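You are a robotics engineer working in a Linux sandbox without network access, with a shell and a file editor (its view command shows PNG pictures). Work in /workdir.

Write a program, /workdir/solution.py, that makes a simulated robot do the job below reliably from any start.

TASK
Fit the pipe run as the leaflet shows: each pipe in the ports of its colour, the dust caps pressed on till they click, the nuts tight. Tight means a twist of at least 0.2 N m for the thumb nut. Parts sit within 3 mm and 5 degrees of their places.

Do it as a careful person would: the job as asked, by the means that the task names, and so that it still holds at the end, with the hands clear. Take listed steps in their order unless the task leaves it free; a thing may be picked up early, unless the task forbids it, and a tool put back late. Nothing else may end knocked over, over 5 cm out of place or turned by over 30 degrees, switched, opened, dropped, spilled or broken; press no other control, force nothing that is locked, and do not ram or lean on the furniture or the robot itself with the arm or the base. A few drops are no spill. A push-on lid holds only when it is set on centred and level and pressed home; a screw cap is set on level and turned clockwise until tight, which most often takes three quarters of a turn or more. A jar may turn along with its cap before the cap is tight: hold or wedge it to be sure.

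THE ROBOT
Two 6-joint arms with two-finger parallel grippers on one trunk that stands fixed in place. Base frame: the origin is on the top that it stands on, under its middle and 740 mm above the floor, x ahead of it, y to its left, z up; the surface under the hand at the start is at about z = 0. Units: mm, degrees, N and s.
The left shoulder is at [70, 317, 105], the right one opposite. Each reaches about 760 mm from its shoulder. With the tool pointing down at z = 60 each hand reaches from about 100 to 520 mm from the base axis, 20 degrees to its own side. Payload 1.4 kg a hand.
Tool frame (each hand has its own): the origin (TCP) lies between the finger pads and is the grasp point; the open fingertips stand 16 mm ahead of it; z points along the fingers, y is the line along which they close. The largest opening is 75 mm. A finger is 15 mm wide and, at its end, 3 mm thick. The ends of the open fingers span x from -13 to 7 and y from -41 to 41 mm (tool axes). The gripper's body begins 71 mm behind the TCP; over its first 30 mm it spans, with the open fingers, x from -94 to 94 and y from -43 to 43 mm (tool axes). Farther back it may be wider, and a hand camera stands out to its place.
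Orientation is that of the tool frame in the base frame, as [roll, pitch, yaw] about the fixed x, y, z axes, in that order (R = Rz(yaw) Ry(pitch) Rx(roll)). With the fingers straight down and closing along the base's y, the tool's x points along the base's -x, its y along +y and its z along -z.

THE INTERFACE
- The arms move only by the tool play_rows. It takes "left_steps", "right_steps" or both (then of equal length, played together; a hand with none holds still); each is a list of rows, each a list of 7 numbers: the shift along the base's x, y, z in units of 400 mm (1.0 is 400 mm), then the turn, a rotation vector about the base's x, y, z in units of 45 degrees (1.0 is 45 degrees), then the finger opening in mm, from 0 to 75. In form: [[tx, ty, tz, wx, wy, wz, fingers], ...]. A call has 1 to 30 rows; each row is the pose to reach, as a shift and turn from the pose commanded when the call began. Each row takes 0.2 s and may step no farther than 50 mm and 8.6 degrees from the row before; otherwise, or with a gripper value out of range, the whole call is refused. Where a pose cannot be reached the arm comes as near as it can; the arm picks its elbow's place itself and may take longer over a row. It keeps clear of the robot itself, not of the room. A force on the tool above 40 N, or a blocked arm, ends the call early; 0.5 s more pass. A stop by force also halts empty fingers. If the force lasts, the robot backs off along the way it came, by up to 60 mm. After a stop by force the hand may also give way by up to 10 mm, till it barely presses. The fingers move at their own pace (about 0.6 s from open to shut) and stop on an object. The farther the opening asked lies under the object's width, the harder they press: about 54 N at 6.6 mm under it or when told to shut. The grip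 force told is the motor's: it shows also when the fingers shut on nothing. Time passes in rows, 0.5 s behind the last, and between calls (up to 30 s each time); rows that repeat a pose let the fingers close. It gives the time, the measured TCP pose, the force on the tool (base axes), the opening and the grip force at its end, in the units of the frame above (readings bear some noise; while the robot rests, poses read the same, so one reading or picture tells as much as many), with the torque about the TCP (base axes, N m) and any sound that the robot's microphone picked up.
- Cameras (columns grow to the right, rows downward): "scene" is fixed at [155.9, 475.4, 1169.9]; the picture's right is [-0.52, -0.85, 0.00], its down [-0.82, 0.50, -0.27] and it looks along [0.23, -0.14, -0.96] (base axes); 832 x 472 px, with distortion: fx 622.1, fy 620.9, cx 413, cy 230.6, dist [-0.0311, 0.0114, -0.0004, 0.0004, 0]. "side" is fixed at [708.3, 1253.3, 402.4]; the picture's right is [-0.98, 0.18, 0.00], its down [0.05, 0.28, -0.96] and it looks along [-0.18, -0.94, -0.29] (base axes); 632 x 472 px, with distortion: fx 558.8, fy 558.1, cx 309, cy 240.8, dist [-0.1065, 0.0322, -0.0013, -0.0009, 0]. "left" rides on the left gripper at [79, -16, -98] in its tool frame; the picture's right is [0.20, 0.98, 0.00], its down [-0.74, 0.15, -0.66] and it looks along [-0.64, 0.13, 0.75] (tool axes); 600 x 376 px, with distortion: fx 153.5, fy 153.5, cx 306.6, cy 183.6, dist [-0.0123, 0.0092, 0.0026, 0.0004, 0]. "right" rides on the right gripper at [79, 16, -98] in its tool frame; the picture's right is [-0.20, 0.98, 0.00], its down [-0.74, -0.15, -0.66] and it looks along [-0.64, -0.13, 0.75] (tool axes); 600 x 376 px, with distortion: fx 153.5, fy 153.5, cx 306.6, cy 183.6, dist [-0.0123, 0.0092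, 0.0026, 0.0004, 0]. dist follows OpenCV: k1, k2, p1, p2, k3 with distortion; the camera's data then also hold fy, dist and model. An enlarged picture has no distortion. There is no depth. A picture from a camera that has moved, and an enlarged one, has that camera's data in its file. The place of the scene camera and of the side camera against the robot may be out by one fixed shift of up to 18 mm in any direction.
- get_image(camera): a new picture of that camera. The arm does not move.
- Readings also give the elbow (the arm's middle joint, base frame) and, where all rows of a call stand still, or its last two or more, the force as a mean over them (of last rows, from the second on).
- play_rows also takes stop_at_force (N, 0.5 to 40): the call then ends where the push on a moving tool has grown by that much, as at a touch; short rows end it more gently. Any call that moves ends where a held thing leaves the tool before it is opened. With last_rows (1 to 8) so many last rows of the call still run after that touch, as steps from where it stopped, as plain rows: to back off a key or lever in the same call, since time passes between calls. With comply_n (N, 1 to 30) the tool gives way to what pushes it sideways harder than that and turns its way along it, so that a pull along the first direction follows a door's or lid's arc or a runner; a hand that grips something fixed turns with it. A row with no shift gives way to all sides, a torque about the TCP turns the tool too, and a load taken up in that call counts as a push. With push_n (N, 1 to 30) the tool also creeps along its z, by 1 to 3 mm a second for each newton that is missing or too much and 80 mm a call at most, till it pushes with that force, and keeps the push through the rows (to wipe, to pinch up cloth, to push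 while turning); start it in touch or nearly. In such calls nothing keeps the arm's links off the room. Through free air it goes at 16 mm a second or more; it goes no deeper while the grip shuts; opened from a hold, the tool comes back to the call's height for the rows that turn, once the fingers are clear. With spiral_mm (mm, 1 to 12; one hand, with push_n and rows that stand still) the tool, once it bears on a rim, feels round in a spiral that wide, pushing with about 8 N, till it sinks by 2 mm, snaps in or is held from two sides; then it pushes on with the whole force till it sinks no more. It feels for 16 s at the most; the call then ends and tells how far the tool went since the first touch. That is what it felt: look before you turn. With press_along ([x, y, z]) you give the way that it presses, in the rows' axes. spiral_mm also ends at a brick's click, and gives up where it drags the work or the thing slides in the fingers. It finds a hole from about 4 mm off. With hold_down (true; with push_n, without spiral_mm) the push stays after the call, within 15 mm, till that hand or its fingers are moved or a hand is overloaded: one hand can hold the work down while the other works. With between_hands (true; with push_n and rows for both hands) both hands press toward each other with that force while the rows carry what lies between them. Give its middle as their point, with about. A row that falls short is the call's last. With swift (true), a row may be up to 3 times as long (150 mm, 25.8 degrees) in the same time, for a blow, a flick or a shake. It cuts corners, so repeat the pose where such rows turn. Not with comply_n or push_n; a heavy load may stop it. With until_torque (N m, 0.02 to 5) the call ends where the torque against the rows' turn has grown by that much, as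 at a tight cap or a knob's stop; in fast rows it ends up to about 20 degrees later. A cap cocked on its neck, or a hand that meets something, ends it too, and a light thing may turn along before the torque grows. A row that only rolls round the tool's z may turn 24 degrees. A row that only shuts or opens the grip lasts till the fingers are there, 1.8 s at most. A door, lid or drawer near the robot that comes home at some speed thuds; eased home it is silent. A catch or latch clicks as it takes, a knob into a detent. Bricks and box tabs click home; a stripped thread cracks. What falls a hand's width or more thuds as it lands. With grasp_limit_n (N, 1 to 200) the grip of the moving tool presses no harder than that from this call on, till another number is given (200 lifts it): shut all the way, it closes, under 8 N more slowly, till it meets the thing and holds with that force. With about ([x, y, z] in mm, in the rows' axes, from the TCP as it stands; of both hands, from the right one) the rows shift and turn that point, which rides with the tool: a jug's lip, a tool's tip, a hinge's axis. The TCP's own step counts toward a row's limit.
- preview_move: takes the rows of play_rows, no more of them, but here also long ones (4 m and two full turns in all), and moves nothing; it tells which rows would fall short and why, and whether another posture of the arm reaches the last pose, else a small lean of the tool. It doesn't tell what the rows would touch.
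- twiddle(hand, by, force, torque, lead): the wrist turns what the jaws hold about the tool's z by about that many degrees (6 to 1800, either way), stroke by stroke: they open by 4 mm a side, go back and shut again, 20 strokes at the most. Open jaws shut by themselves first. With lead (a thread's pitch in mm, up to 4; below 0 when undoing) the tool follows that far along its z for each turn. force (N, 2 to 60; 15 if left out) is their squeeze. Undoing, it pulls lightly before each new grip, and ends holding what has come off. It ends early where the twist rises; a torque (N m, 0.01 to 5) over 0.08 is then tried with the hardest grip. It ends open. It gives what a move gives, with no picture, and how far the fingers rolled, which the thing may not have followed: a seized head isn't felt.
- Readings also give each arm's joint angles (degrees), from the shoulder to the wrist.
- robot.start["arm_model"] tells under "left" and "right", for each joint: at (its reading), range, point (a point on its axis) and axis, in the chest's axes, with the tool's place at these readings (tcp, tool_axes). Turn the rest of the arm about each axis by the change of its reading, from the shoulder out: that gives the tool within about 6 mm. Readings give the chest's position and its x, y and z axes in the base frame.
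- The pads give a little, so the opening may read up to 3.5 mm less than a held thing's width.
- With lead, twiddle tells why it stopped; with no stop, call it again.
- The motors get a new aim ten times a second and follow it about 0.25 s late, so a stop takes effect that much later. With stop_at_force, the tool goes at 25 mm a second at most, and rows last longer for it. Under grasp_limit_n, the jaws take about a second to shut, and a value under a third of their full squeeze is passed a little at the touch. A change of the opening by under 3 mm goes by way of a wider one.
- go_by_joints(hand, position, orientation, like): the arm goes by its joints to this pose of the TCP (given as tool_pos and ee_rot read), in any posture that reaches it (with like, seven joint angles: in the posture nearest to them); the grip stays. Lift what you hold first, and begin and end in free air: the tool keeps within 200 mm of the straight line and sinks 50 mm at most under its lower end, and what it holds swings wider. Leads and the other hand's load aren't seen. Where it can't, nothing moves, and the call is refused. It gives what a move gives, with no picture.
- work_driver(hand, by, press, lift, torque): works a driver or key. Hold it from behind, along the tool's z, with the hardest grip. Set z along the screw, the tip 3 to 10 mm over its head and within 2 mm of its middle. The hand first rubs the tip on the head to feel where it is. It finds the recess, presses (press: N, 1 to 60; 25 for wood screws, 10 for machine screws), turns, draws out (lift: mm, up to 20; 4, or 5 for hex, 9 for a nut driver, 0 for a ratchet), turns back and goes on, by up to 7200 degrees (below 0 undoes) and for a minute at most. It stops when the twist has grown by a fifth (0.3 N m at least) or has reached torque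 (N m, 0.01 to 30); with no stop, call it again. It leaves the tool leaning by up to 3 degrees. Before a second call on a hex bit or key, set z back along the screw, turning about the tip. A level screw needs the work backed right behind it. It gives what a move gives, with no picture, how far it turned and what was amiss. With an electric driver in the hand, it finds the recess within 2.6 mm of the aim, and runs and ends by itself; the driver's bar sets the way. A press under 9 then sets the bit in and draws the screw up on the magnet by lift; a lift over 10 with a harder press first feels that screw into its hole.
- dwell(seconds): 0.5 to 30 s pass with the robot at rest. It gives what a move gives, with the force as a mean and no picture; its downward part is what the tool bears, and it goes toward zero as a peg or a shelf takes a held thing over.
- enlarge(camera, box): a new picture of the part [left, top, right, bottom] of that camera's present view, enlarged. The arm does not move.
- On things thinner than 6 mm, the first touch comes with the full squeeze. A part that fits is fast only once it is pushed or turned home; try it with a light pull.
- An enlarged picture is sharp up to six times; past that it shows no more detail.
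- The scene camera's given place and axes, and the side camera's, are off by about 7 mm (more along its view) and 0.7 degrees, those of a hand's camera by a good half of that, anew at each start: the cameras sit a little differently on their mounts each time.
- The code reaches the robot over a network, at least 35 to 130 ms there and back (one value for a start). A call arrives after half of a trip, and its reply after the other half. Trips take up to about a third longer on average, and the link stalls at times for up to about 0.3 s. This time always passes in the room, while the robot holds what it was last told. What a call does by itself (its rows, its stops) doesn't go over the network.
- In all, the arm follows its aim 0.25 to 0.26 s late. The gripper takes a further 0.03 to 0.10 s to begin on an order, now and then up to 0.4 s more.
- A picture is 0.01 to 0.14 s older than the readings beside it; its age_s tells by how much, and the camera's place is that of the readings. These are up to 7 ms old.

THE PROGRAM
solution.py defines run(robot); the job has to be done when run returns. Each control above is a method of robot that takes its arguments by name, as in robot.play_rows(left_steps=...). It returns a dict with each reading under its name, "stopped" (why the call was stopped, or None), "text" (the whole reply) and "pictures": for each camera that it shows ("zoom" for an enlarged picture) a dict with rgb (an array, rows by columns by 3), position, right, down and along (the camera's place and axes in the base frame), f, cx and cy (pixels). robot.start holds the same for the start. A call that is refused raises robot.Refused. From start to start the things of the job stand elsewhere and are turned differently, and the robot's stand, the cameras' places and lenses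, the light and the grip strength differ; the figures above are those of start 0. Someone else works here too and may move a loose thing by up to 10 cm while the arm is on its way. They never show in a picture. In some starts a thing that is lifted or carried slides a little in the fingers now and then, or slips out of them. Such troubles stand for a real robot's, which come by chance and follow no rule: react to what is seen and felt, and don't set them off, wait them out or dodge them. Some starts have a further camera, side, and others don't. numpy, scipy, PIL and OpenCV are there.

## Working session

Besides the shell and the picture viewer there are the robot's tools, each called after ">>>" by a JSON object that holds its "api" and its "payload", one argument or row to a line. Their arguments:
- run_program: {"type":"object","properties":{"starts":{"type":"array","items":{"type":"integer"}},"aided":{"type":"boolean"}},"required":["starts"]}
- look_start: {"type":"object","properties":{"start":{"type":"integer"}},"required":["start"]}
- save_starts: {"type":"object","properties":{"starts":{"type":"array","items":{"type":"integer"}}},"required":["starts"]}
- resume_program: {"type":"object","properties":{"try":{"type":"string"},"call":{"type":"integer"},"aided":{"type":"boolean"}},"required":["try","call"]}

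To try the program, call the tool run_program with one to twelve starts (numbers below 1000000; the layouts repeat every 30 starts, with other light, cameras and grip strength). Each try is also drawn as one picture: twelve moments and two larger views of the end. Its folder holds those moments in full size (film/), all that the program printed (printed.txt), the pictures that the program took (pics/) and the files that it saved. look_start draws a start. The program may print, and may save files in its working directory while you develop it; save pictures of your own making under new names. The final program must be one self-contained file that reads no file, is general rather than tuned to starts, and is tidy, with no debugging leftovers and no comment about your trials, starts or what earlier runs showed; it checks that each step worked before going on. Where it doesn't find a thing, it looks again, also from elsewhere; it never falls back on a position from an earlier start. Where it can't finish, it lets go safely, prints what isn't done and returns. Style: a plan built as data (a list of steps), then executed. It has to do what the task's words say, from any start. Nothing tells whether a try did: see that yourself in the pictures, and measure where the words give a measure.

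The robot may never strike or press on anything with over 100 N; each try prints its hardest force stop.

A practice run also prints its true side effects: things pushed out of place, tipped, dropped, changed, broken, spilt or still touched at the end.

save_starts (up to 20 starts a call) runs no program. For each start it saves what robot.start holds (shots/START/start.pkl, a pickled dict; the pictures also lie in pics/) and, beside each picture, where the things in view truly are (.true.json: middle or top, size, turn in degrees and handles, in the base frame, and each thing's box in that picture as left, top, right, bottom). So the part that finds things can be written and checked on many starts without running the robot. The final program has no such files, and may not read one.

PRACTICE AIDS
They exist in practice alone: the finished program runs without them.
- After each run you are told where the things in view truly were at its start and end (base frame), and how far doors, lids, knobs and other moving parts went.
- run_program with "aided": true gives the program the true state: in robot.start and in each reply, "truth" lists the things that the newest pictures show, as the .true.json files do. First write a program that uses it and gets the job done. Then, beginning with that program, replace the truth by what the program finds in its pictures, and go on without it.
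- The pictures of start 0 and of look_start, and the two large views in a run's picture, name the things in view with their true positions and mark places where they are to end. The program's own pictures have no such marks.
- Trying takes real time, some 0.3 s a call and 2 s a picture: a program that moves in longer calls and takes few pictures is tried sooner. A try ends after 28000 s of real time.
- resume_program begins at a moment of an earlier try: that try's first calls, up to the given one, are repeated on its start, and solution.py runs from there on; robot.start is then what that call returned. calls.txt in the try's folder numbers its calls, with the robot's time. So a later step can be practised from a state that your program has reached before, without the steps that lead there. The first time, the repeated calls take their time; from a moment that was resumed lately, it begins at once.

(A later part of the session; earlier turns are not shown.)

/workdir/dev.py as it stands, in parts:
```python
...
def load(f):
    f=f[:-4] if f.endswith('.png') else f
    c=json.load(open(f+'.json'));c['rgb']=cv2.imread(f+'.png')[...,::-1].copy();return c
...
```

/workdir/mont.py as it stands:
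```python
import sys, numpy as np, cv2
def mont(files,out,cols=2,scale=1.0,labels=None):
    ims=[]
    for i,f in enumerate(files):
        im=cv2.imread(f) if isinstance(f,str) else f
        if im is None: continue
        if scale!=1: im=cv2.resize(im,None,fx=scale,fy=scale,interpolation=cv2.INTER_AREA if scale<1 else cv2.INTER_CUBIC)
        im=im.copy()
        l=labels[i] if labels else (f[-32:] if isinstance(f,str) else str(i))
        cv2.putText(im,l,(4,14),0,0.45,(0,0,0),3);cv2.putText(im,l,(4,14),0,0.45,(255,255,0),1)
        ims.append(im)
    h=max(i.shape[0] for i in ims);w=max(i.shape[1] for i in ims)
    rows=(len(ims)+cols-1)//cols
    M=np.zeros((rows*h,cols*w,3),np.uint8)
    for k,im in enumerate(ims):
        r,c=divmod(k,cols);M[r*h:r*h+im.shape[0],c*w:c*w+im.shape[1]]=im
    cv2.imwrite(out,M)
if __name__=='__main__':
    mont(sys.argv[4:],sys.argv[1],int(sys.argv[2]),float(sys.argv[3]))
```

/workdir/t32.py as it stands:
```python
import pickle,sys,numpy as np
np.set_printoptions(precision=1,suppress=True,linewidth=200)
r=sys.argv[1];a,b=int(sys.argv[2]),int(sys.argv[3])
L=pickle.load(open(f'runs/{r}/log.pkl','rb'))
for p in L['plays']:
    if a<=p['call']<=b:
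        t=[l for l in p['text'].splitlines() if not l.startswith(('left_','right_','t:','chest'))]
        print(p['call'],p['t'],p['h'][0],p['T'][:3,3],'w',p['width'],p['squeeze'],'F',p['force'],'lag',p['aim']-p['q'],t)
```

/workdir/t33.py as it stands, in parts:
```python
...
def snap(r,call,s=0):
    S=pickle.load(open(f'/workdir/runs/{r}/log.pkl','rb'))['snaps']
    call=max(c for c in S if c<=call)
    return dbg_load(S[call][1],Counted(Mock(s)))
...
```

View /workdir/start0/pics/000_scene.png

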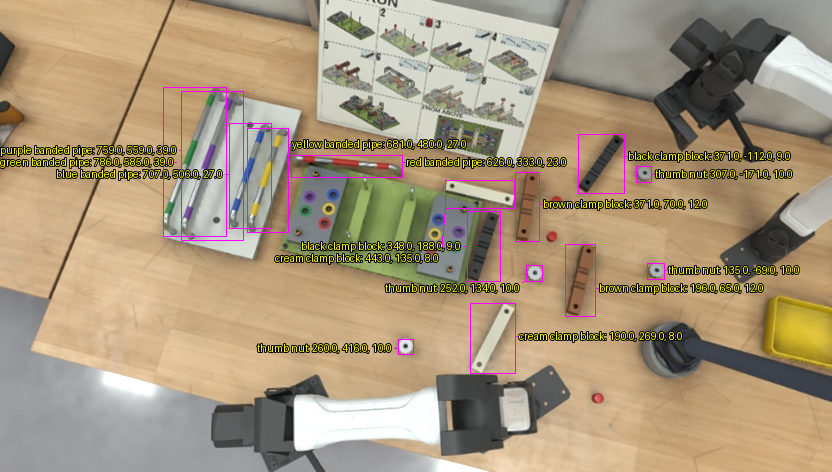

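```bash
cd /workdir
cat src/b_vision.py
```

```text
# ---------------------------------------------------------------- pictures

TABLE_RGB = np.array([196.0, 154.0, 112.0])


def colour_features(rgb):
    """Lightness and two opponent colours, in which contrast depends little on the light."""
    root = np.log(np.asarray(rgb, np.float32) + np.float32(25.0))
    r, g, b = root[..., 0], root[..., 1], root[..., 2]
    return np.stack([(r + g + b) / 3, 1.5 * (r - g), 1.2 * ((r + g) / 2 - b)], -1).astype(np.float32)


def likeness(rgb, colour):
    """How nearly each pixel has this colour, from 0 to 1. A colour far from the bench's counts in shade and glare too."""
    features, colour, best = colour_features(rgb), np.asarray(colour, float), 0.0
    vivid = np.ptp(colour) > 70 and np.linalg.norm((colour_features(colour) - colour_features(TABLE_RGB))[1:]) > 0.5
    for shade in (colour, 0.55 * colour, 0.8 * colour + 60) if vivid else (colour,):
        wanted = colour_features(shade)
        chroma = min(0.075 + 0.2 * np.linalg.norm(wanted[1:]), 0.5 * np.linalg.norm((wanted - colour_features(TABLE_RGB))[1:]))
        off = (features - wanted) / np.float32([0.27, chroma, chroma])
        best = np.maximum(best, np.exp(-0.25 * (off ** 2).sum(-1) ** 2))
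    return best


class Picture:
    def __init__(self, data):
        self.rgb = np.asarray(data["rgb"])
        self.size = np.array(self.rgb.shape[1::-1])
        self.focal = np.array([data["f"], data.get("fy", data["f"])])
        self.centre = np.array([data["cx"], data["cy"]]) - 0.5
        self.dist = np.asarray(data.get("dist", np.zeros(5)), float)
        axes = np.array([data["right"], data["down"], data["along"]]).T
        self.given = pose(data["position"], Rotation.from_matrix(axes).as_matrix())
        self.features = colour_features(self.rgb)
        self.slopes = {}

    def pixels(self, points):
        """Pixels of points in the camera's frame; far outside for those out of view."""
        depth = points[..., 2]
        x, y = points[..., 0] / np.maximum(depth, 1e-3), points[..., 1] / np.maximum(depth, 1e-3)
        r2 = x * x + y * y
        if self.dist.any():
            k1, k2, p1, p2, k3 = self.dist
            s = np.minimum(r2, 7.0)
            gain = 1 + s * (k1 + s * (k2 + s * k3))
            x, y = x * gain + 2 * p1 * x * y + p2 * (s + 2 * x * x), y * gain + p1 * (s + 2 * y * y) + 2 * p2 * x * y
        uv = np.stack([x, y], -1) * self.focal + self.centre
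        return np.where(((depth > 1) & (r2 < 9))[..., None], uv, -1e4)

    def rays(self, uv):
        K = np.array([[self.focal[0], 0, self.centre[0]], [0, self.focal[1], self.centre[1]], [0, 0, 1]])
        xy = cv2.undistortPoints(np.asarray(uv, float).reshape(-1, 1, 2), K, self.dist).reshape(-1, 2)
        return np.c_[xy, np.ones(len(xy))]

    def inside(self, uv, margin=2.0):
        return ((uv >= margin) & (uv <= self.size - 1 - margin)).all(-1)

    def white_gain(self):
        """The gain that gives the bench's wood its usual colour, or None where too little of it shows."""
        rgb = self.rgb[::4, ::4].reshape(-1, 3) + 1.0
        warm, deep = rgb[:, 0] / rgb[:, 1], rgb[:, 1] / rgb[:, 2]
        wood = (warm > 1.12) & (warm < 1.48) & (deep > 1.18) & (deep < 1.7) & (rgb[:, 0] > 90)
        return TABLE_RGB / np.median(rgb[wood], 0) if wood.mean() > 0.12 else None

    def uncovered(self, camera, scene):
        """A mask of the pixels on which none of a list of (solids, pose) shows."""
        mask = np.ones(self.rgb.shape[:2], np.float32)
        for solids, T in scene:
            view = inv(camera) @ T
            for solid in solids:
                uv = self.pixels(place(view, solid.outline(inv(view)[:3, 3])[0]))
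                uv = uv[uv[:, 0] > -9e3]
                if len(uv) > 2:
                    cv2.fillConvexPoly(mask, cv2.convexHull(uv.round().astype(np.int32)), 0)
        return cv2.erode(mask, np.ones((3, 3)))

    def slope(self, blur):
        """Gradients of the features, scaled so that a sharp step reads as its height."""
        blur = 1.2 * 1.5 ** round(np.log(max(blur, 1.2) / 1.2) / np.log(1.5))
        if blur not in self.slopes:
            soft = cv2.GaussianBlur(self.features, (0, 0), blur)
            gain = 2.5 * np.hypot(blur, 1.0) / 8
            self.slopes[blur] = [cv2.Sobel(soft, cv2.CV_32F, a, 1 - a, scale=gain) for a in (1, 0)]
        return self.slopes[blur]


def sample(image, uv):
    """The image's values at an array of pixels that has two leading axes."""
    uv = uv.astype(np.float32)
    return cv2.remap(image, uv[..., 0], uv[..., 1], cv2.INTER_LINEAR, borderMode=cv2.BORDER_CONSTANT)


# ---------------------------------------------------------------- solids

class Solid:
    """A convex piece of one colour. Its edges count in a fit by their trust, which may vary along them.

    rough is how far the real edges may lie from the model's; shade how much darker its sides look than its top."""

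    def __init__(self, colour, trust, rough=0.6, shade=0.28):
        self.colour, self.rough, self.shade = colour, rough, shade
        self.trust = trust if callable(trust) else lambda points: np.full(len(points), float(trust))


class Hull(Solid):
    def __init__(self, corners, colour=None, trust=0.0):
        super().__init__(colour, trust)
        self.corners = np.asarray(corners, float)
        hull = ConvexHull(self.corners)
        self.planes = np.unique(hull.equations.round(6), axis=0)
        self.middle = self.corners.mean(0)
        self.reach = np.linalg.norm(self.corners - self.middle, axis=1).max()
        on = np.abs(self.corners @ self.planes[:, :3].T + self.planes[:, 3]) < 1e-3
        points, tangents = [], []
        for i, j in zip(*np.nonzero(np.triu(on.astype(int) @ on.T >= 2, 1))):
            a, b = self.corners[i], self.corners[j]
            count = max(int(np.linalg.norm(b - a) / 1.5), 1)
            points.append(a + np.outer((np.arange(count) + 0.5) / count, b - a))
            tangents.append(np.tile(unit(b - a), (count, 1)))
        self.edges = np.vstack(points), np.vstack(tangents)

    def outline(self, eye):
        return self.edges

    def hit(self, eye, rays):
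        """How far along each ray it is met, and the normal there."""
        speed = rays @ self.planes[:, :3].T
        with np.errstate(divide="ignore", invalid="ignore"):
            t = -(self.planes[:, :3] @ eye + self.planes[:, 3]) / speed
        entry = np.where(speed < 0, t, -np.inf)
        near, far = entry.max(1), np.where(speed >= 0, t, np.inf).min(1)
        return np.where((near < far) & (near > 0), near, np.inf), self.planes[entry.argmax(1), :3]

    def bounds(self):
        """Pose, half sizes and roundness of the box or cylinder that stands for it as an obstacle."""
        low, high = self.corners.min(0), self.corners.max(0)
        return pose((low + high) / 2), (high - low) / 2, False


def box(xs, ys, zs, colour=None, trust=0.0):
    return Hull([(x, y, z) for x in xs for y in ys for z in zs], colour, trust)


class Rod(Solid):
    """A cylinder from a to b. Only the listed ends (0 for a, 1 for b) show a rim."""

    def __init__(self, a, b, radius, colour=None, trust=0.0, rims=(0, 1), **finish):
        super().__init__(colour, trust, **finish)
        self.a, self.b, self.radius, self.rims = np.asarray(a, float), np.asarray(b, float), radius, rims
        self.length, self.axis = np.linalg.norm(self.b - self.a), unit(self.b - self.a)
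        self.middle, self.reach = (self.a + self.b) / 2, np.hypot(radius, self.length / 2)

    def outline(self, eye):
        away = eye - self.a - self.axis * ((eye - self.a) @ self.axis) + 1e-6
        u = unit(away)
        v = np.cross(self.axis, u)
        angle = np.linspace(0, 2 * np.pi, int(max(24, 6 * self.radius)), endpoint=False)[:, None]
        points = [(self.a, self.b)[end] + self.radius * (u * np.cos(angle) + v * np.sin(angle)) for end in self.rims]
        tangents = [v * np.cos(angle) - u * np.sin(angle) for _ in self.rims]
        cosine = min(self.radius / np.linalg.norm(away), 1.0)
        along = self.a + np.outer(np.arange(0.75, self.length - 0.5, 1.0), self.axis)
        for sign in (-1, 1):
            points.append(along + self.radius * (u * cosine + sign * v * np.sqrt(1 - cosine ** 2)))
            tangents.append(np.tile(self.axis, (len(along), 1)))
        return np.vstack(points), np.vstack(tangents)

    def hit(self, eye, rays):
        start, speed = (eye - self.a) @ self.axis, rays @ self.axis
        o, d = eye - self.a - start * self.axis, rays - np.outer(speed, self.axis)
        a, b = (d * d).sum(1) + 1e-12, d @ o
        square = b * b - a * (o @ o - self.radius ** 2)
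        root = np.sqrt(np.maximum(square, 0))
        ends = (np.array([[0.0], [self.length]]) - start) / np.where(np.abs(speed) < 1e-9, 1e-9, speed)
        wall = (-b - root) / a
        near, far = np.maximum(wall, ends.min(0)), np.minimum((-b + root) / a, ends.max(0))
        normal = np.where((wall > ends.min(0))[:, None], (o + d * wall[:, None]) / self.radius,
                          -np.sign(speed)[:, None] * self.axis)
        return np.where((square > 0) & (near < far) & (near > 0), near, np.inf), normal

    def bounds(self):
        across = unit(np.cross(self.axis, np.eye(3)[np.abs(self.axis).argmin()]))
        axes = np.c_[across, np.cross(self.axis, across), self.axis]
        return pose(self.middle, axes), np.array([self.radius, self.radius, self.length / 2]), True


def post(x, y, low, high, radius, colour=None, trust=0.0, rims=(0, 1), **finish):
    return Rod((x, y, low), (x, y, high), radius, colour, trust, rims, **finish)


def cast(scene, eye, rays):
    """Distance and expected features (not a number where unknown) along unit rays into a list of (solids, pose)."""
    with np.errstate(divide="ignore"):
        depth = np.where(rays[:, 2] < 0, -eye[2] / rays[:, 2], np.inf)
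    rgb = np.where(np.isfinite(depth)[:, None], TABLE_RGB, np.nan)
    for solids, T in scene:
        local_eye, local_rays = place(inv(T), eye), rays @ T[:3, :3]
        for solid in solids:
            to = solid.middle - local_eye
            near = np.nonzero(to @ to - (local_rays @ to) ** 2 < solid.reach ** 2)[0]
            if len(near):
                t, normal = solid.hit(local_eye, local_rays[near])
                first = t < depth[near]
                depth[near[first]] = t[first]
                light = 1 - solid.shade * (1 - normal[first] @ T[2, :3])
                rgb[near[first]] = np.nan if solid.colour is None else np.outer(light, solid.colour)
    return depth, colour_features(rgb)


# ---------------------------------------------------------------- fitting a model to pictures

FINEST = 1.0


class Edges:
    """The edges of a body that one picture should show, with the contrast expected across each."""

    def __init__(self, picture, camera, solids, T, others, spacing=5.0):
        self.picture, self.view = picture, inv(camera)
        eye = camera[:3, 3]
        parts = [(s, *s.outline(place(inv(T), eye))) for s in solids]
        points, tangents = np.vstack([p[1] for p in parts]), np.vstack([p[2] for p in parts])
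        trust = np.concatenate([p[0].trust(p[1]) for p in parts])
        rough = np.concatenate([np.full(len(p[1]), p[0].rough) for p in parts])
        uv = picture.pixels(place(self.view @ T, points))
        keep = (trust > 0) & picture.inside(uv, 3)
        points, tangents, trust, rough, uv = points[keep], tangents[keep], trust[keep], rough[keep], uv[keep]
        world = place(T, points)
        distance = np.linalg.norm(world - eye, axis=1)
        rays = (world - eye) / distance[:, None]
        along = unit(picture.pixels(place(self.view @ T, points + 0.05 * tangents)) - uv)
        normal = np.c_[along[:, 1], -along[:, 0]]
        across = unit(np.cross(tangents @ T[:3, :3].T, rays))
        across *= np.sign(((picture.pixels(place(self.view, world + 0.05 * across)) - uv) * normal).sum(1))[:, None]
        gap = np.maximum(0.6, 1.2 * distance / picture.focal[0])[:, None]
        scene = [(solids, T)] + list(others)
        beside = np.vstack([unit(world + k * across - eye) for k in (-0.03, 0.03, -gap, gap)])
        depth, colour = cast(scene, eye, beside)
        depth, colour = depth.reshape(4, -1), colour.reshape(4, -1, 3)
        seen = depth[:2].max(0) > distance - 0.6
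        seen &= np.abs(((tangents @ T[:3, :3].T) * rays).sum(1)) < 0.97
        hidden = cast(others, eye, np.vstack([unit(world + k * across - eye) for k in (-2 * gap, 2 * gap)]))[0]
        seen &= hidden.reshape(2, -1).min(0) > distance - 12
        contrast = colour[3] - colour[2]
        strength = np.linalg.norm(contrast, axis=1)
        seen &= ~(strength < 0.08)
        index = np.nonzero(seen)[0]
        cell = np.c_[uv[index] // spacing, np.round(2 * np.abs(normal[index, 0]))]
        index = index[np.unique(cell, axis=0, return_index=True)[1]] if len(index) else index
        self.points, self.normal, self.known = points[index], normal[index], np.isfinite(strength[index])
        self.contrast = np.nan_to_num(unit(contrast[index])).astype(np.float32)
        self.trust = trust[index] * np.where(self.known, np.clip(np.nan_to_num(strength[index]) / 0.4, 0.3, 1), 0.5)
        self.rough = rough[index] * picture.focal[0] / distance[index]
        self.finest = max(1.5, FINEST * np.median(self.rough)) if len(index) else 1.5

    def project(self, T):
        """Pixels of the edge points, and how they move with a nudge of the body in its own frame."""
        M = self.view @ T
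        uv = self.picture.pixels(place(M, self.points))
        moves = [(self.picture.pixels(place(M @ step, self.points)) - uv) / 0.01 for step in SMALL_NUDGES]
        return uv, np.clip(np.stack(moves, -1), -500, 500)

    def response(self, uv, blur, rows=slice(None)):
        """How strongly the picture shows each expected edge at these pixels (edges by candidates)."""
        gx, gy = self.picture.slope(blur)
        n = self.normal[rows, None, :].astype(np.float32)
        sx, sy = sample(gx, uv), sample(gy, uv)
        g, lateral = sx * n[..., :1] + sy * n[..., 1:], sx * n[..., 1:] - sy * n[..., :1]
        size = np.linalg.norm(g, axis=-1)
        signed = (g * self.contrast[rows, None, :]).sum(-1)
        value = np.where(self.known[rows, None], signed - 0.3 * (size - np.abs(signed)), size)
        return np.maximum(value - 0.5 * np.linalg.norm(lateral, axis=-1), 0)


SMALL_NUDGES = [nudge(0.01 * row) for row in np.eye(6)]


def firmness(response):
    return response ** 2 / (response ** 2 + 0.12 ** 2)


class Fit:
    def __init__(self, T, info, support, count):
        self.pose, self.info, self.support, self.count = T, info, support, count


def coarse_search(edges, T, root, keep):
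    """The few nudges within about three sigmas at which the pictures show the edges best."""
    views = [(e, *e.project(T)) for e in edges]
    A = np.vstack([(J @ root).reshape(-1, 6) for _, _, J in views])
    _, spread, directions = np.linalg.svd(A / np.sqrt(len(A) / 2), full_matrices=False)
    step = max(1.5, spread[0] / 4, (spread[:3].prod() / 25) ** (1 / 3), spread[3] / 1.5)
    axes = [np.arange(-int(3 * s / step), int(3 * s / step) + 1) * step / s for s in spread[:3]]
    grid = np.stack(np.meshgrid(*axes, indexing="ij"), -1)
    nudges = grid.reshape(-1, 3) @ directions[:3] @ root.T
    score, weight = np.zeros(len(nudges)), 0.0
    stride = max(1, len(A) // 500)
    for e, uv, J in views:
        rows = slice(None, None, stride)
        found = e.response(uv[rows, None, :] + np.einsum("nik,ck->nci", J[rows], nudges), 0.7 * step, rows)
        score += e.trust[rows] @ (found / (found + 0.25))
        weight += e.trust[rows].sum()
    score = score.reshape(grid.shape[:3]) / weight * (1 - 0.012 * (grid ** 2).sum(-1))
    peaks = np.nonzero((score == ndimage.maximum_filter(score, 3)).ravel() & (score.ravel() >= 0.7 * score.max()))[0]
    return nudges[peaks[np.argsort(-score.ravel()[peaks])[:keep]]], step


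def refine(edges, T, guess, prior, reach):
    """Draws the model's edges onto the nearest ones in the pictures, looking ever less far (in pixels) for them."""
    for _ in range(12):
        H, b, support, weight = np.zeros((6, 6)), np.zeros(6), 0.0, 0.0
        for e in edges:
            width = max(reach, e.finest)
            offsets = np.linspace(-2.5, 2.5, 21) * width
            uv, J = e.project(T)
            found = e.response(uv[:, None, :] + e.normal[:, None, :] * offsets[:, None], width / 2)
            peak = (found[:, 1:-1] >= found[:, :-2]) & (found[:, 1:-1] > found[:, 2:])
            merit = peak * found[:, 1:-1] / (found[:, 1:-1] + 0.25) * np.exp(-0.25 * (offsets[1:-1] / width) ** 2)
            k, rows = merit.argmax(1) + 1, np.arange(len(uv))
            low, top, high = found[rows, k - 1], found[rows, k], found[rows, k + 1]
            miss = offsets[k] + 0.25 * width * np.clip(0.5 * (high - low) / (2 * top - low - high + 1e-6), -1, 1)
            w = e.trust * firmness(top) * (merit.max(1) > 0) / (1 + (miss / (0.8 * width)) ** 2) ** 2
            row = np.einsum("ni,nik->nk", e.normal, J)
            precision = w / (1.0 + e.rough ** 2) / max(1.0, 0.75 * width / e.finest)
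            H += row.T @ (row * precision[:, None])
            b += row.T @ (precision * miss)
            support, weight = support + w.sum(), weight + e.trust.sum()
        step = np.linalg.solve(H + prior, b - prior @ nudge_of(inv(guess) @ T))
        T = T @ nudge(step)
        if reach <= 1.5 and step @ H @ step < 0.05:
            break
        reach *= 0.7
    return Fit(T, H, support / weight, weight)


def fit_body(pictures, camera, solids, guess, spread, others=(), tries=3, spacing=5.0, start=None):
    """A body's pose from pictures by one camera. spread is the guess's covariance, as a nudge in its own frame.

    With start, a pose that already lies about right in the pictures, there is no search."""
    def visible(T):
        edges = [Edges(p, camera, solids, T, others, spacing) for p in pictures]
        return [e for e in edges if len(e.points) > 3]

    def merit(fit):
        off = nudge_of(inv(guess) @ fit.pose)
        return fit.support * min(1.0, fit.count / 15) - 0.004 * off @ prior @ off

    edges, prior = visible(guess if start is None else start), np.linalg.inv(spread)
    if not edges:
        return Fit(guess, np.zeros((6, 6)), 0.0, 0.0)
    if start is not None:
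        return refine(edges, start, guess, prior, 3.0)
    starts, step = coarse_search(edges, guess, np.linalg.cholesky(spread), tries)
    fits = []
    for first in starts:
        fit = refine(edges, guess @ nudge(first), guess, prior, 1.5 * step)
        again = visible(fit.pose)
        fits.append(refine(again, fit.pose, guess, prior, 2.0) if again else fit)
    return max(fits, key=merit)


def spread_of(*sigmas):
    return np.diag(np.square(np.asarray(sigmas, float)))


def carry_over(T):
    """Turns a nudge in the frame T into the same motion as a nudge in the frame that T is given in."""
    R, (x, y, z) = T[:3, :3], np.radians(T[:3, 3])
    return np.block([[R, np.array([[0, -z, y], [z, 0, -x], [-y, x, 0]]) @ R], [np.zeros((3, 3)), R]])


# ---------------------------------------------------------------- finding a coloured shape on the bench

def match_pattern(pictures, masks, camera, gain, kind, count):
    """Up to count upright poses at which the kind's colour shows within its outline and not around it, best first."""
    inner, outer, step = kind.inner, kind.outer, kind.grain
    ticks = np.arange(-720.0, 720.0, step)
    x, y = np.meshgrid(ticks + camera[0, 3], ticks + camera[1, 3])
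    level = place(inv(camera), np.stack([x, y, 0 * x + kind.sight], -1))
    plan = np.max([sample(likeness(p.rgb * gain, kind.colour) * mask, p.pixels(level)) for p, mask in zip(pictures, masks)], 0)
    seeds = np.argwhere(cv2.dilate(plan, np.ones((5, 5)))[::2, ::2] > 0.5)[:, ::-1] * 2.0
    if not len(seeds):
        return []
    seeds = seeds[::1 + len(seeds) // 8000]
    yaws = np.arange(0.0, 180.0, 180.0 if kind.round else 4.0)
    plan, scores = cv2.blur(plan, (2, 2)), []
    for yaw in yaws:
        R = turn((0, 0, yaw))[:2, :2] / step
        within, around = (sample(plan, seeds[:, None] + 0.5 + points @ R.T).mean(1) for points in (inner, outer))
        scores.append(within - 0.8 * around)
    best, score, found = np.argmax(scores, 0), np.max(scores, 0), []
    while len(found) < count and score.max() > 0.3:
        k = score.argmax()
        T = flat_pose(*(seeds[k] * step + ticks[0] + camera[:2, 3]), kind.stand, yaws[best[k]])
        found.append(T)
        offset = np.abs((seeds - seeds[k]) * step @ T[:2, :2])
        score[(offset < np.abs(outer).max(0)).all(1)] = 0
    return found
```

```bash
cd /workdir && python3 - <<'E'
import json,pickle,numpy as np,glob
np.set_printoptions(precision=1,suppress=True,linewidth=200)
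d=json.load(open(glob.glob('shots/18/pics/*scene.true.json')[0]))
for t in (d if isinstance(d,list) else d['things'] if 'things' in d else d):
    if 'blue' in t['name'] or 'black' in t['name']: print(t)
L=pickle.load(open('runs/013_start3/log.pkl','rb'))
for p in L['plays']:
    if 959<=p['call']<=965: print(p['call'],p['q'],p['T'][:3,3])
E
cat truth.py; python3 mont.py v/a.png 3 0.7 shots/18/pics/000_scene.png runs/013_start1/pics/564_scene.png $(ls runs/013_start9/pics/*_scene.png | tail -1) $(ls runs/013_start14/pics/*_scene.png | tail -1) shots/4/pics/000_scene.png shots/15/pics/000_scene.png
```

```text
{'name': 'blue banded pipe', 'centre': [311.0, -7.0, 16.0], 'size': [226.0, 12.0, 45.0], 'yaw': 180.0, 'tilt': 131, 'foot_top_z': [-4.0, 35.0], 'box': [365, 215, 460, 234]}
{'name': 'black clamp block', 'centre': [181.0, -766.0, 9.0], 'size': [22.0, 136.0, 18.0], 'yaw': 89.0, 'tilt': 0, 'foot_top_z': [0.0, 18.0], 'box': [291, 410, 425, 445]}
{'name': 'black clamp block', 'centre': [376.0, -428.0, 9.0], 'size': [22.0, 136.0, 18.0], 'yaw': 88.0, 'tilt': 0, 'foot_top_z': [0.0, 18.0], 'box': [436, 287, 520, 305]}
959 [ 54.5 -31.9 136.5  73.1 -31.3  92.9] [ 238.9 -260.   127.5]
960 [ 42.3   1.1 114.3  85.  -23.2  43. ] [ 242.6 -258.3  128.7]
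961 [ 41.7   1.1 113.6  85.3 -22.7  42.6] [ 242.8 -258.5  130.1]
962 [ 41.7   1.1 113.7  85.1 -22.6  42.6] [ 242.7 -258.3  129.6]
963 [ 41.7   1.1 113.7  85.1 -22.6  42.6] [ 242.7 -258.3  129.6]
964 [ 41.7   1.1 113.7  85.1 -22.6  42.6] [ 242.7 -258.3  129.6]
965 [ 41.7   1.1 113.7  85.1 -22.6  42.6] [ 242.7 -258.3  129.5]
import json,glob,numpy as np
def truth(s):
    out=[]
    for f in sorted(glob.glob(f'/workdir/shots/{s}/pics/*.true.json')):
        for t in json.load(open(f))['things']:
            if not any(t['name']==o['name'] and np.allclose(t['centre'],o['centre'],atol=2) for o in out): out.append(t)
    return out
```

View /workdir/v/a.png

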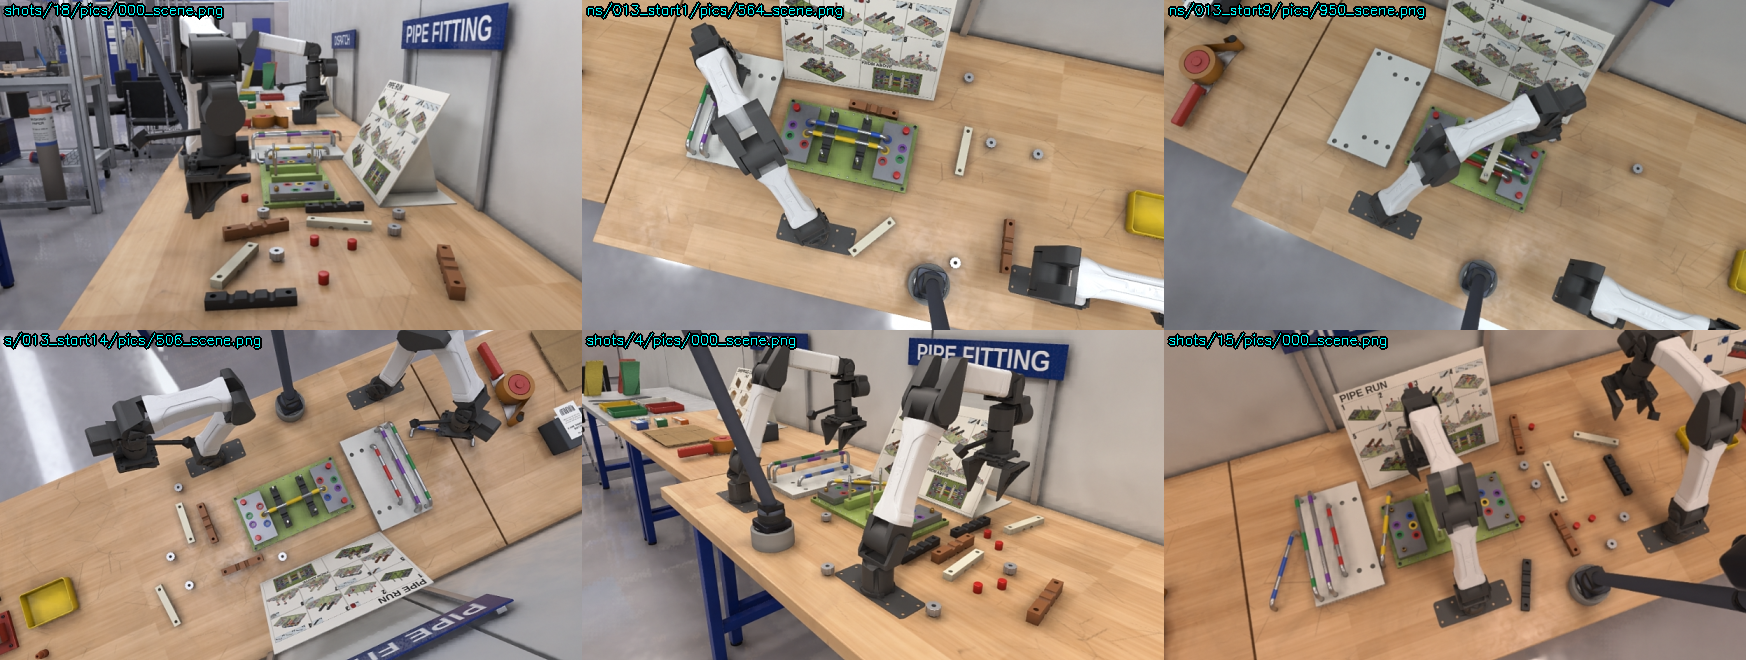

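```bash
cd /workdir; wc -l src/*; cat build.py ed.py
```

```text
   162 src/a_geom.py
   399 src/b_vision.py
   223 src/c_models.py
   118 src/d_world.py
   125 src/e_space.py
   191 src/f_arm.py
   235 src/g_see.py
   176 src/h_plan.py
   429 src/i_skills.py
    84 src/y_dbg.py
    36 src/z_run.py
  2178 total
import sys,glob,pickle,base64
# python3 build.py [tail.py|final] [rundir call]: library + tail -> solution.py ; with rundir+call embeds that snapshot as RESUME
a=sys.argv[1:];final=a[:1]==['final']
files=sorted(glob.glob('/workdir/src/[a-%s]_*.py'%('x' if final else 'y')))
src=''.join(open(f).read() for f in files)
if not final:
    if len(a)>2:
        S=pickle.load(open(f'/workdir/runs/{a[1]}/log.pkl','rb'))['snaps'][int(a[2])];print(S[0])
        src+=f"\nRESUME = base64.b64decode({base64.b64encode(S[1])!r})\nDBG['calls'] = {int(a[2])}\n"
    else: src+="\nRESUME = None\n"
src+=open(a[0] if a and not final else '/workdir/src/z_run.py').read()
if final: src=''.join(l for l in src.splitlines(True) if '#dbg' not in l)
open('/workdir/solution.py','w').write(src);compile(src,'solution.py','exec');print(len(src.splitlines()),'lines')
def sub(f,a,b,all=False):
    f='/workdir/src/'+f if '/' not in f else f
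    s=open(f).read(); assert a in s,(f,a); open(f,'w').write(s.replace(a,b) if all else s.replace(a,b,1))
def cut(f,a,b,new):
    "replace from the start of a up to (not including) b"
    f='/workdir/src/'+f if '/' not in f else f
    s=open(f).read(); i=s.index(a); j=s.index(b,i+1) if b else len(s); open(f,'w').write(s[:i]+new+s[j:])
```

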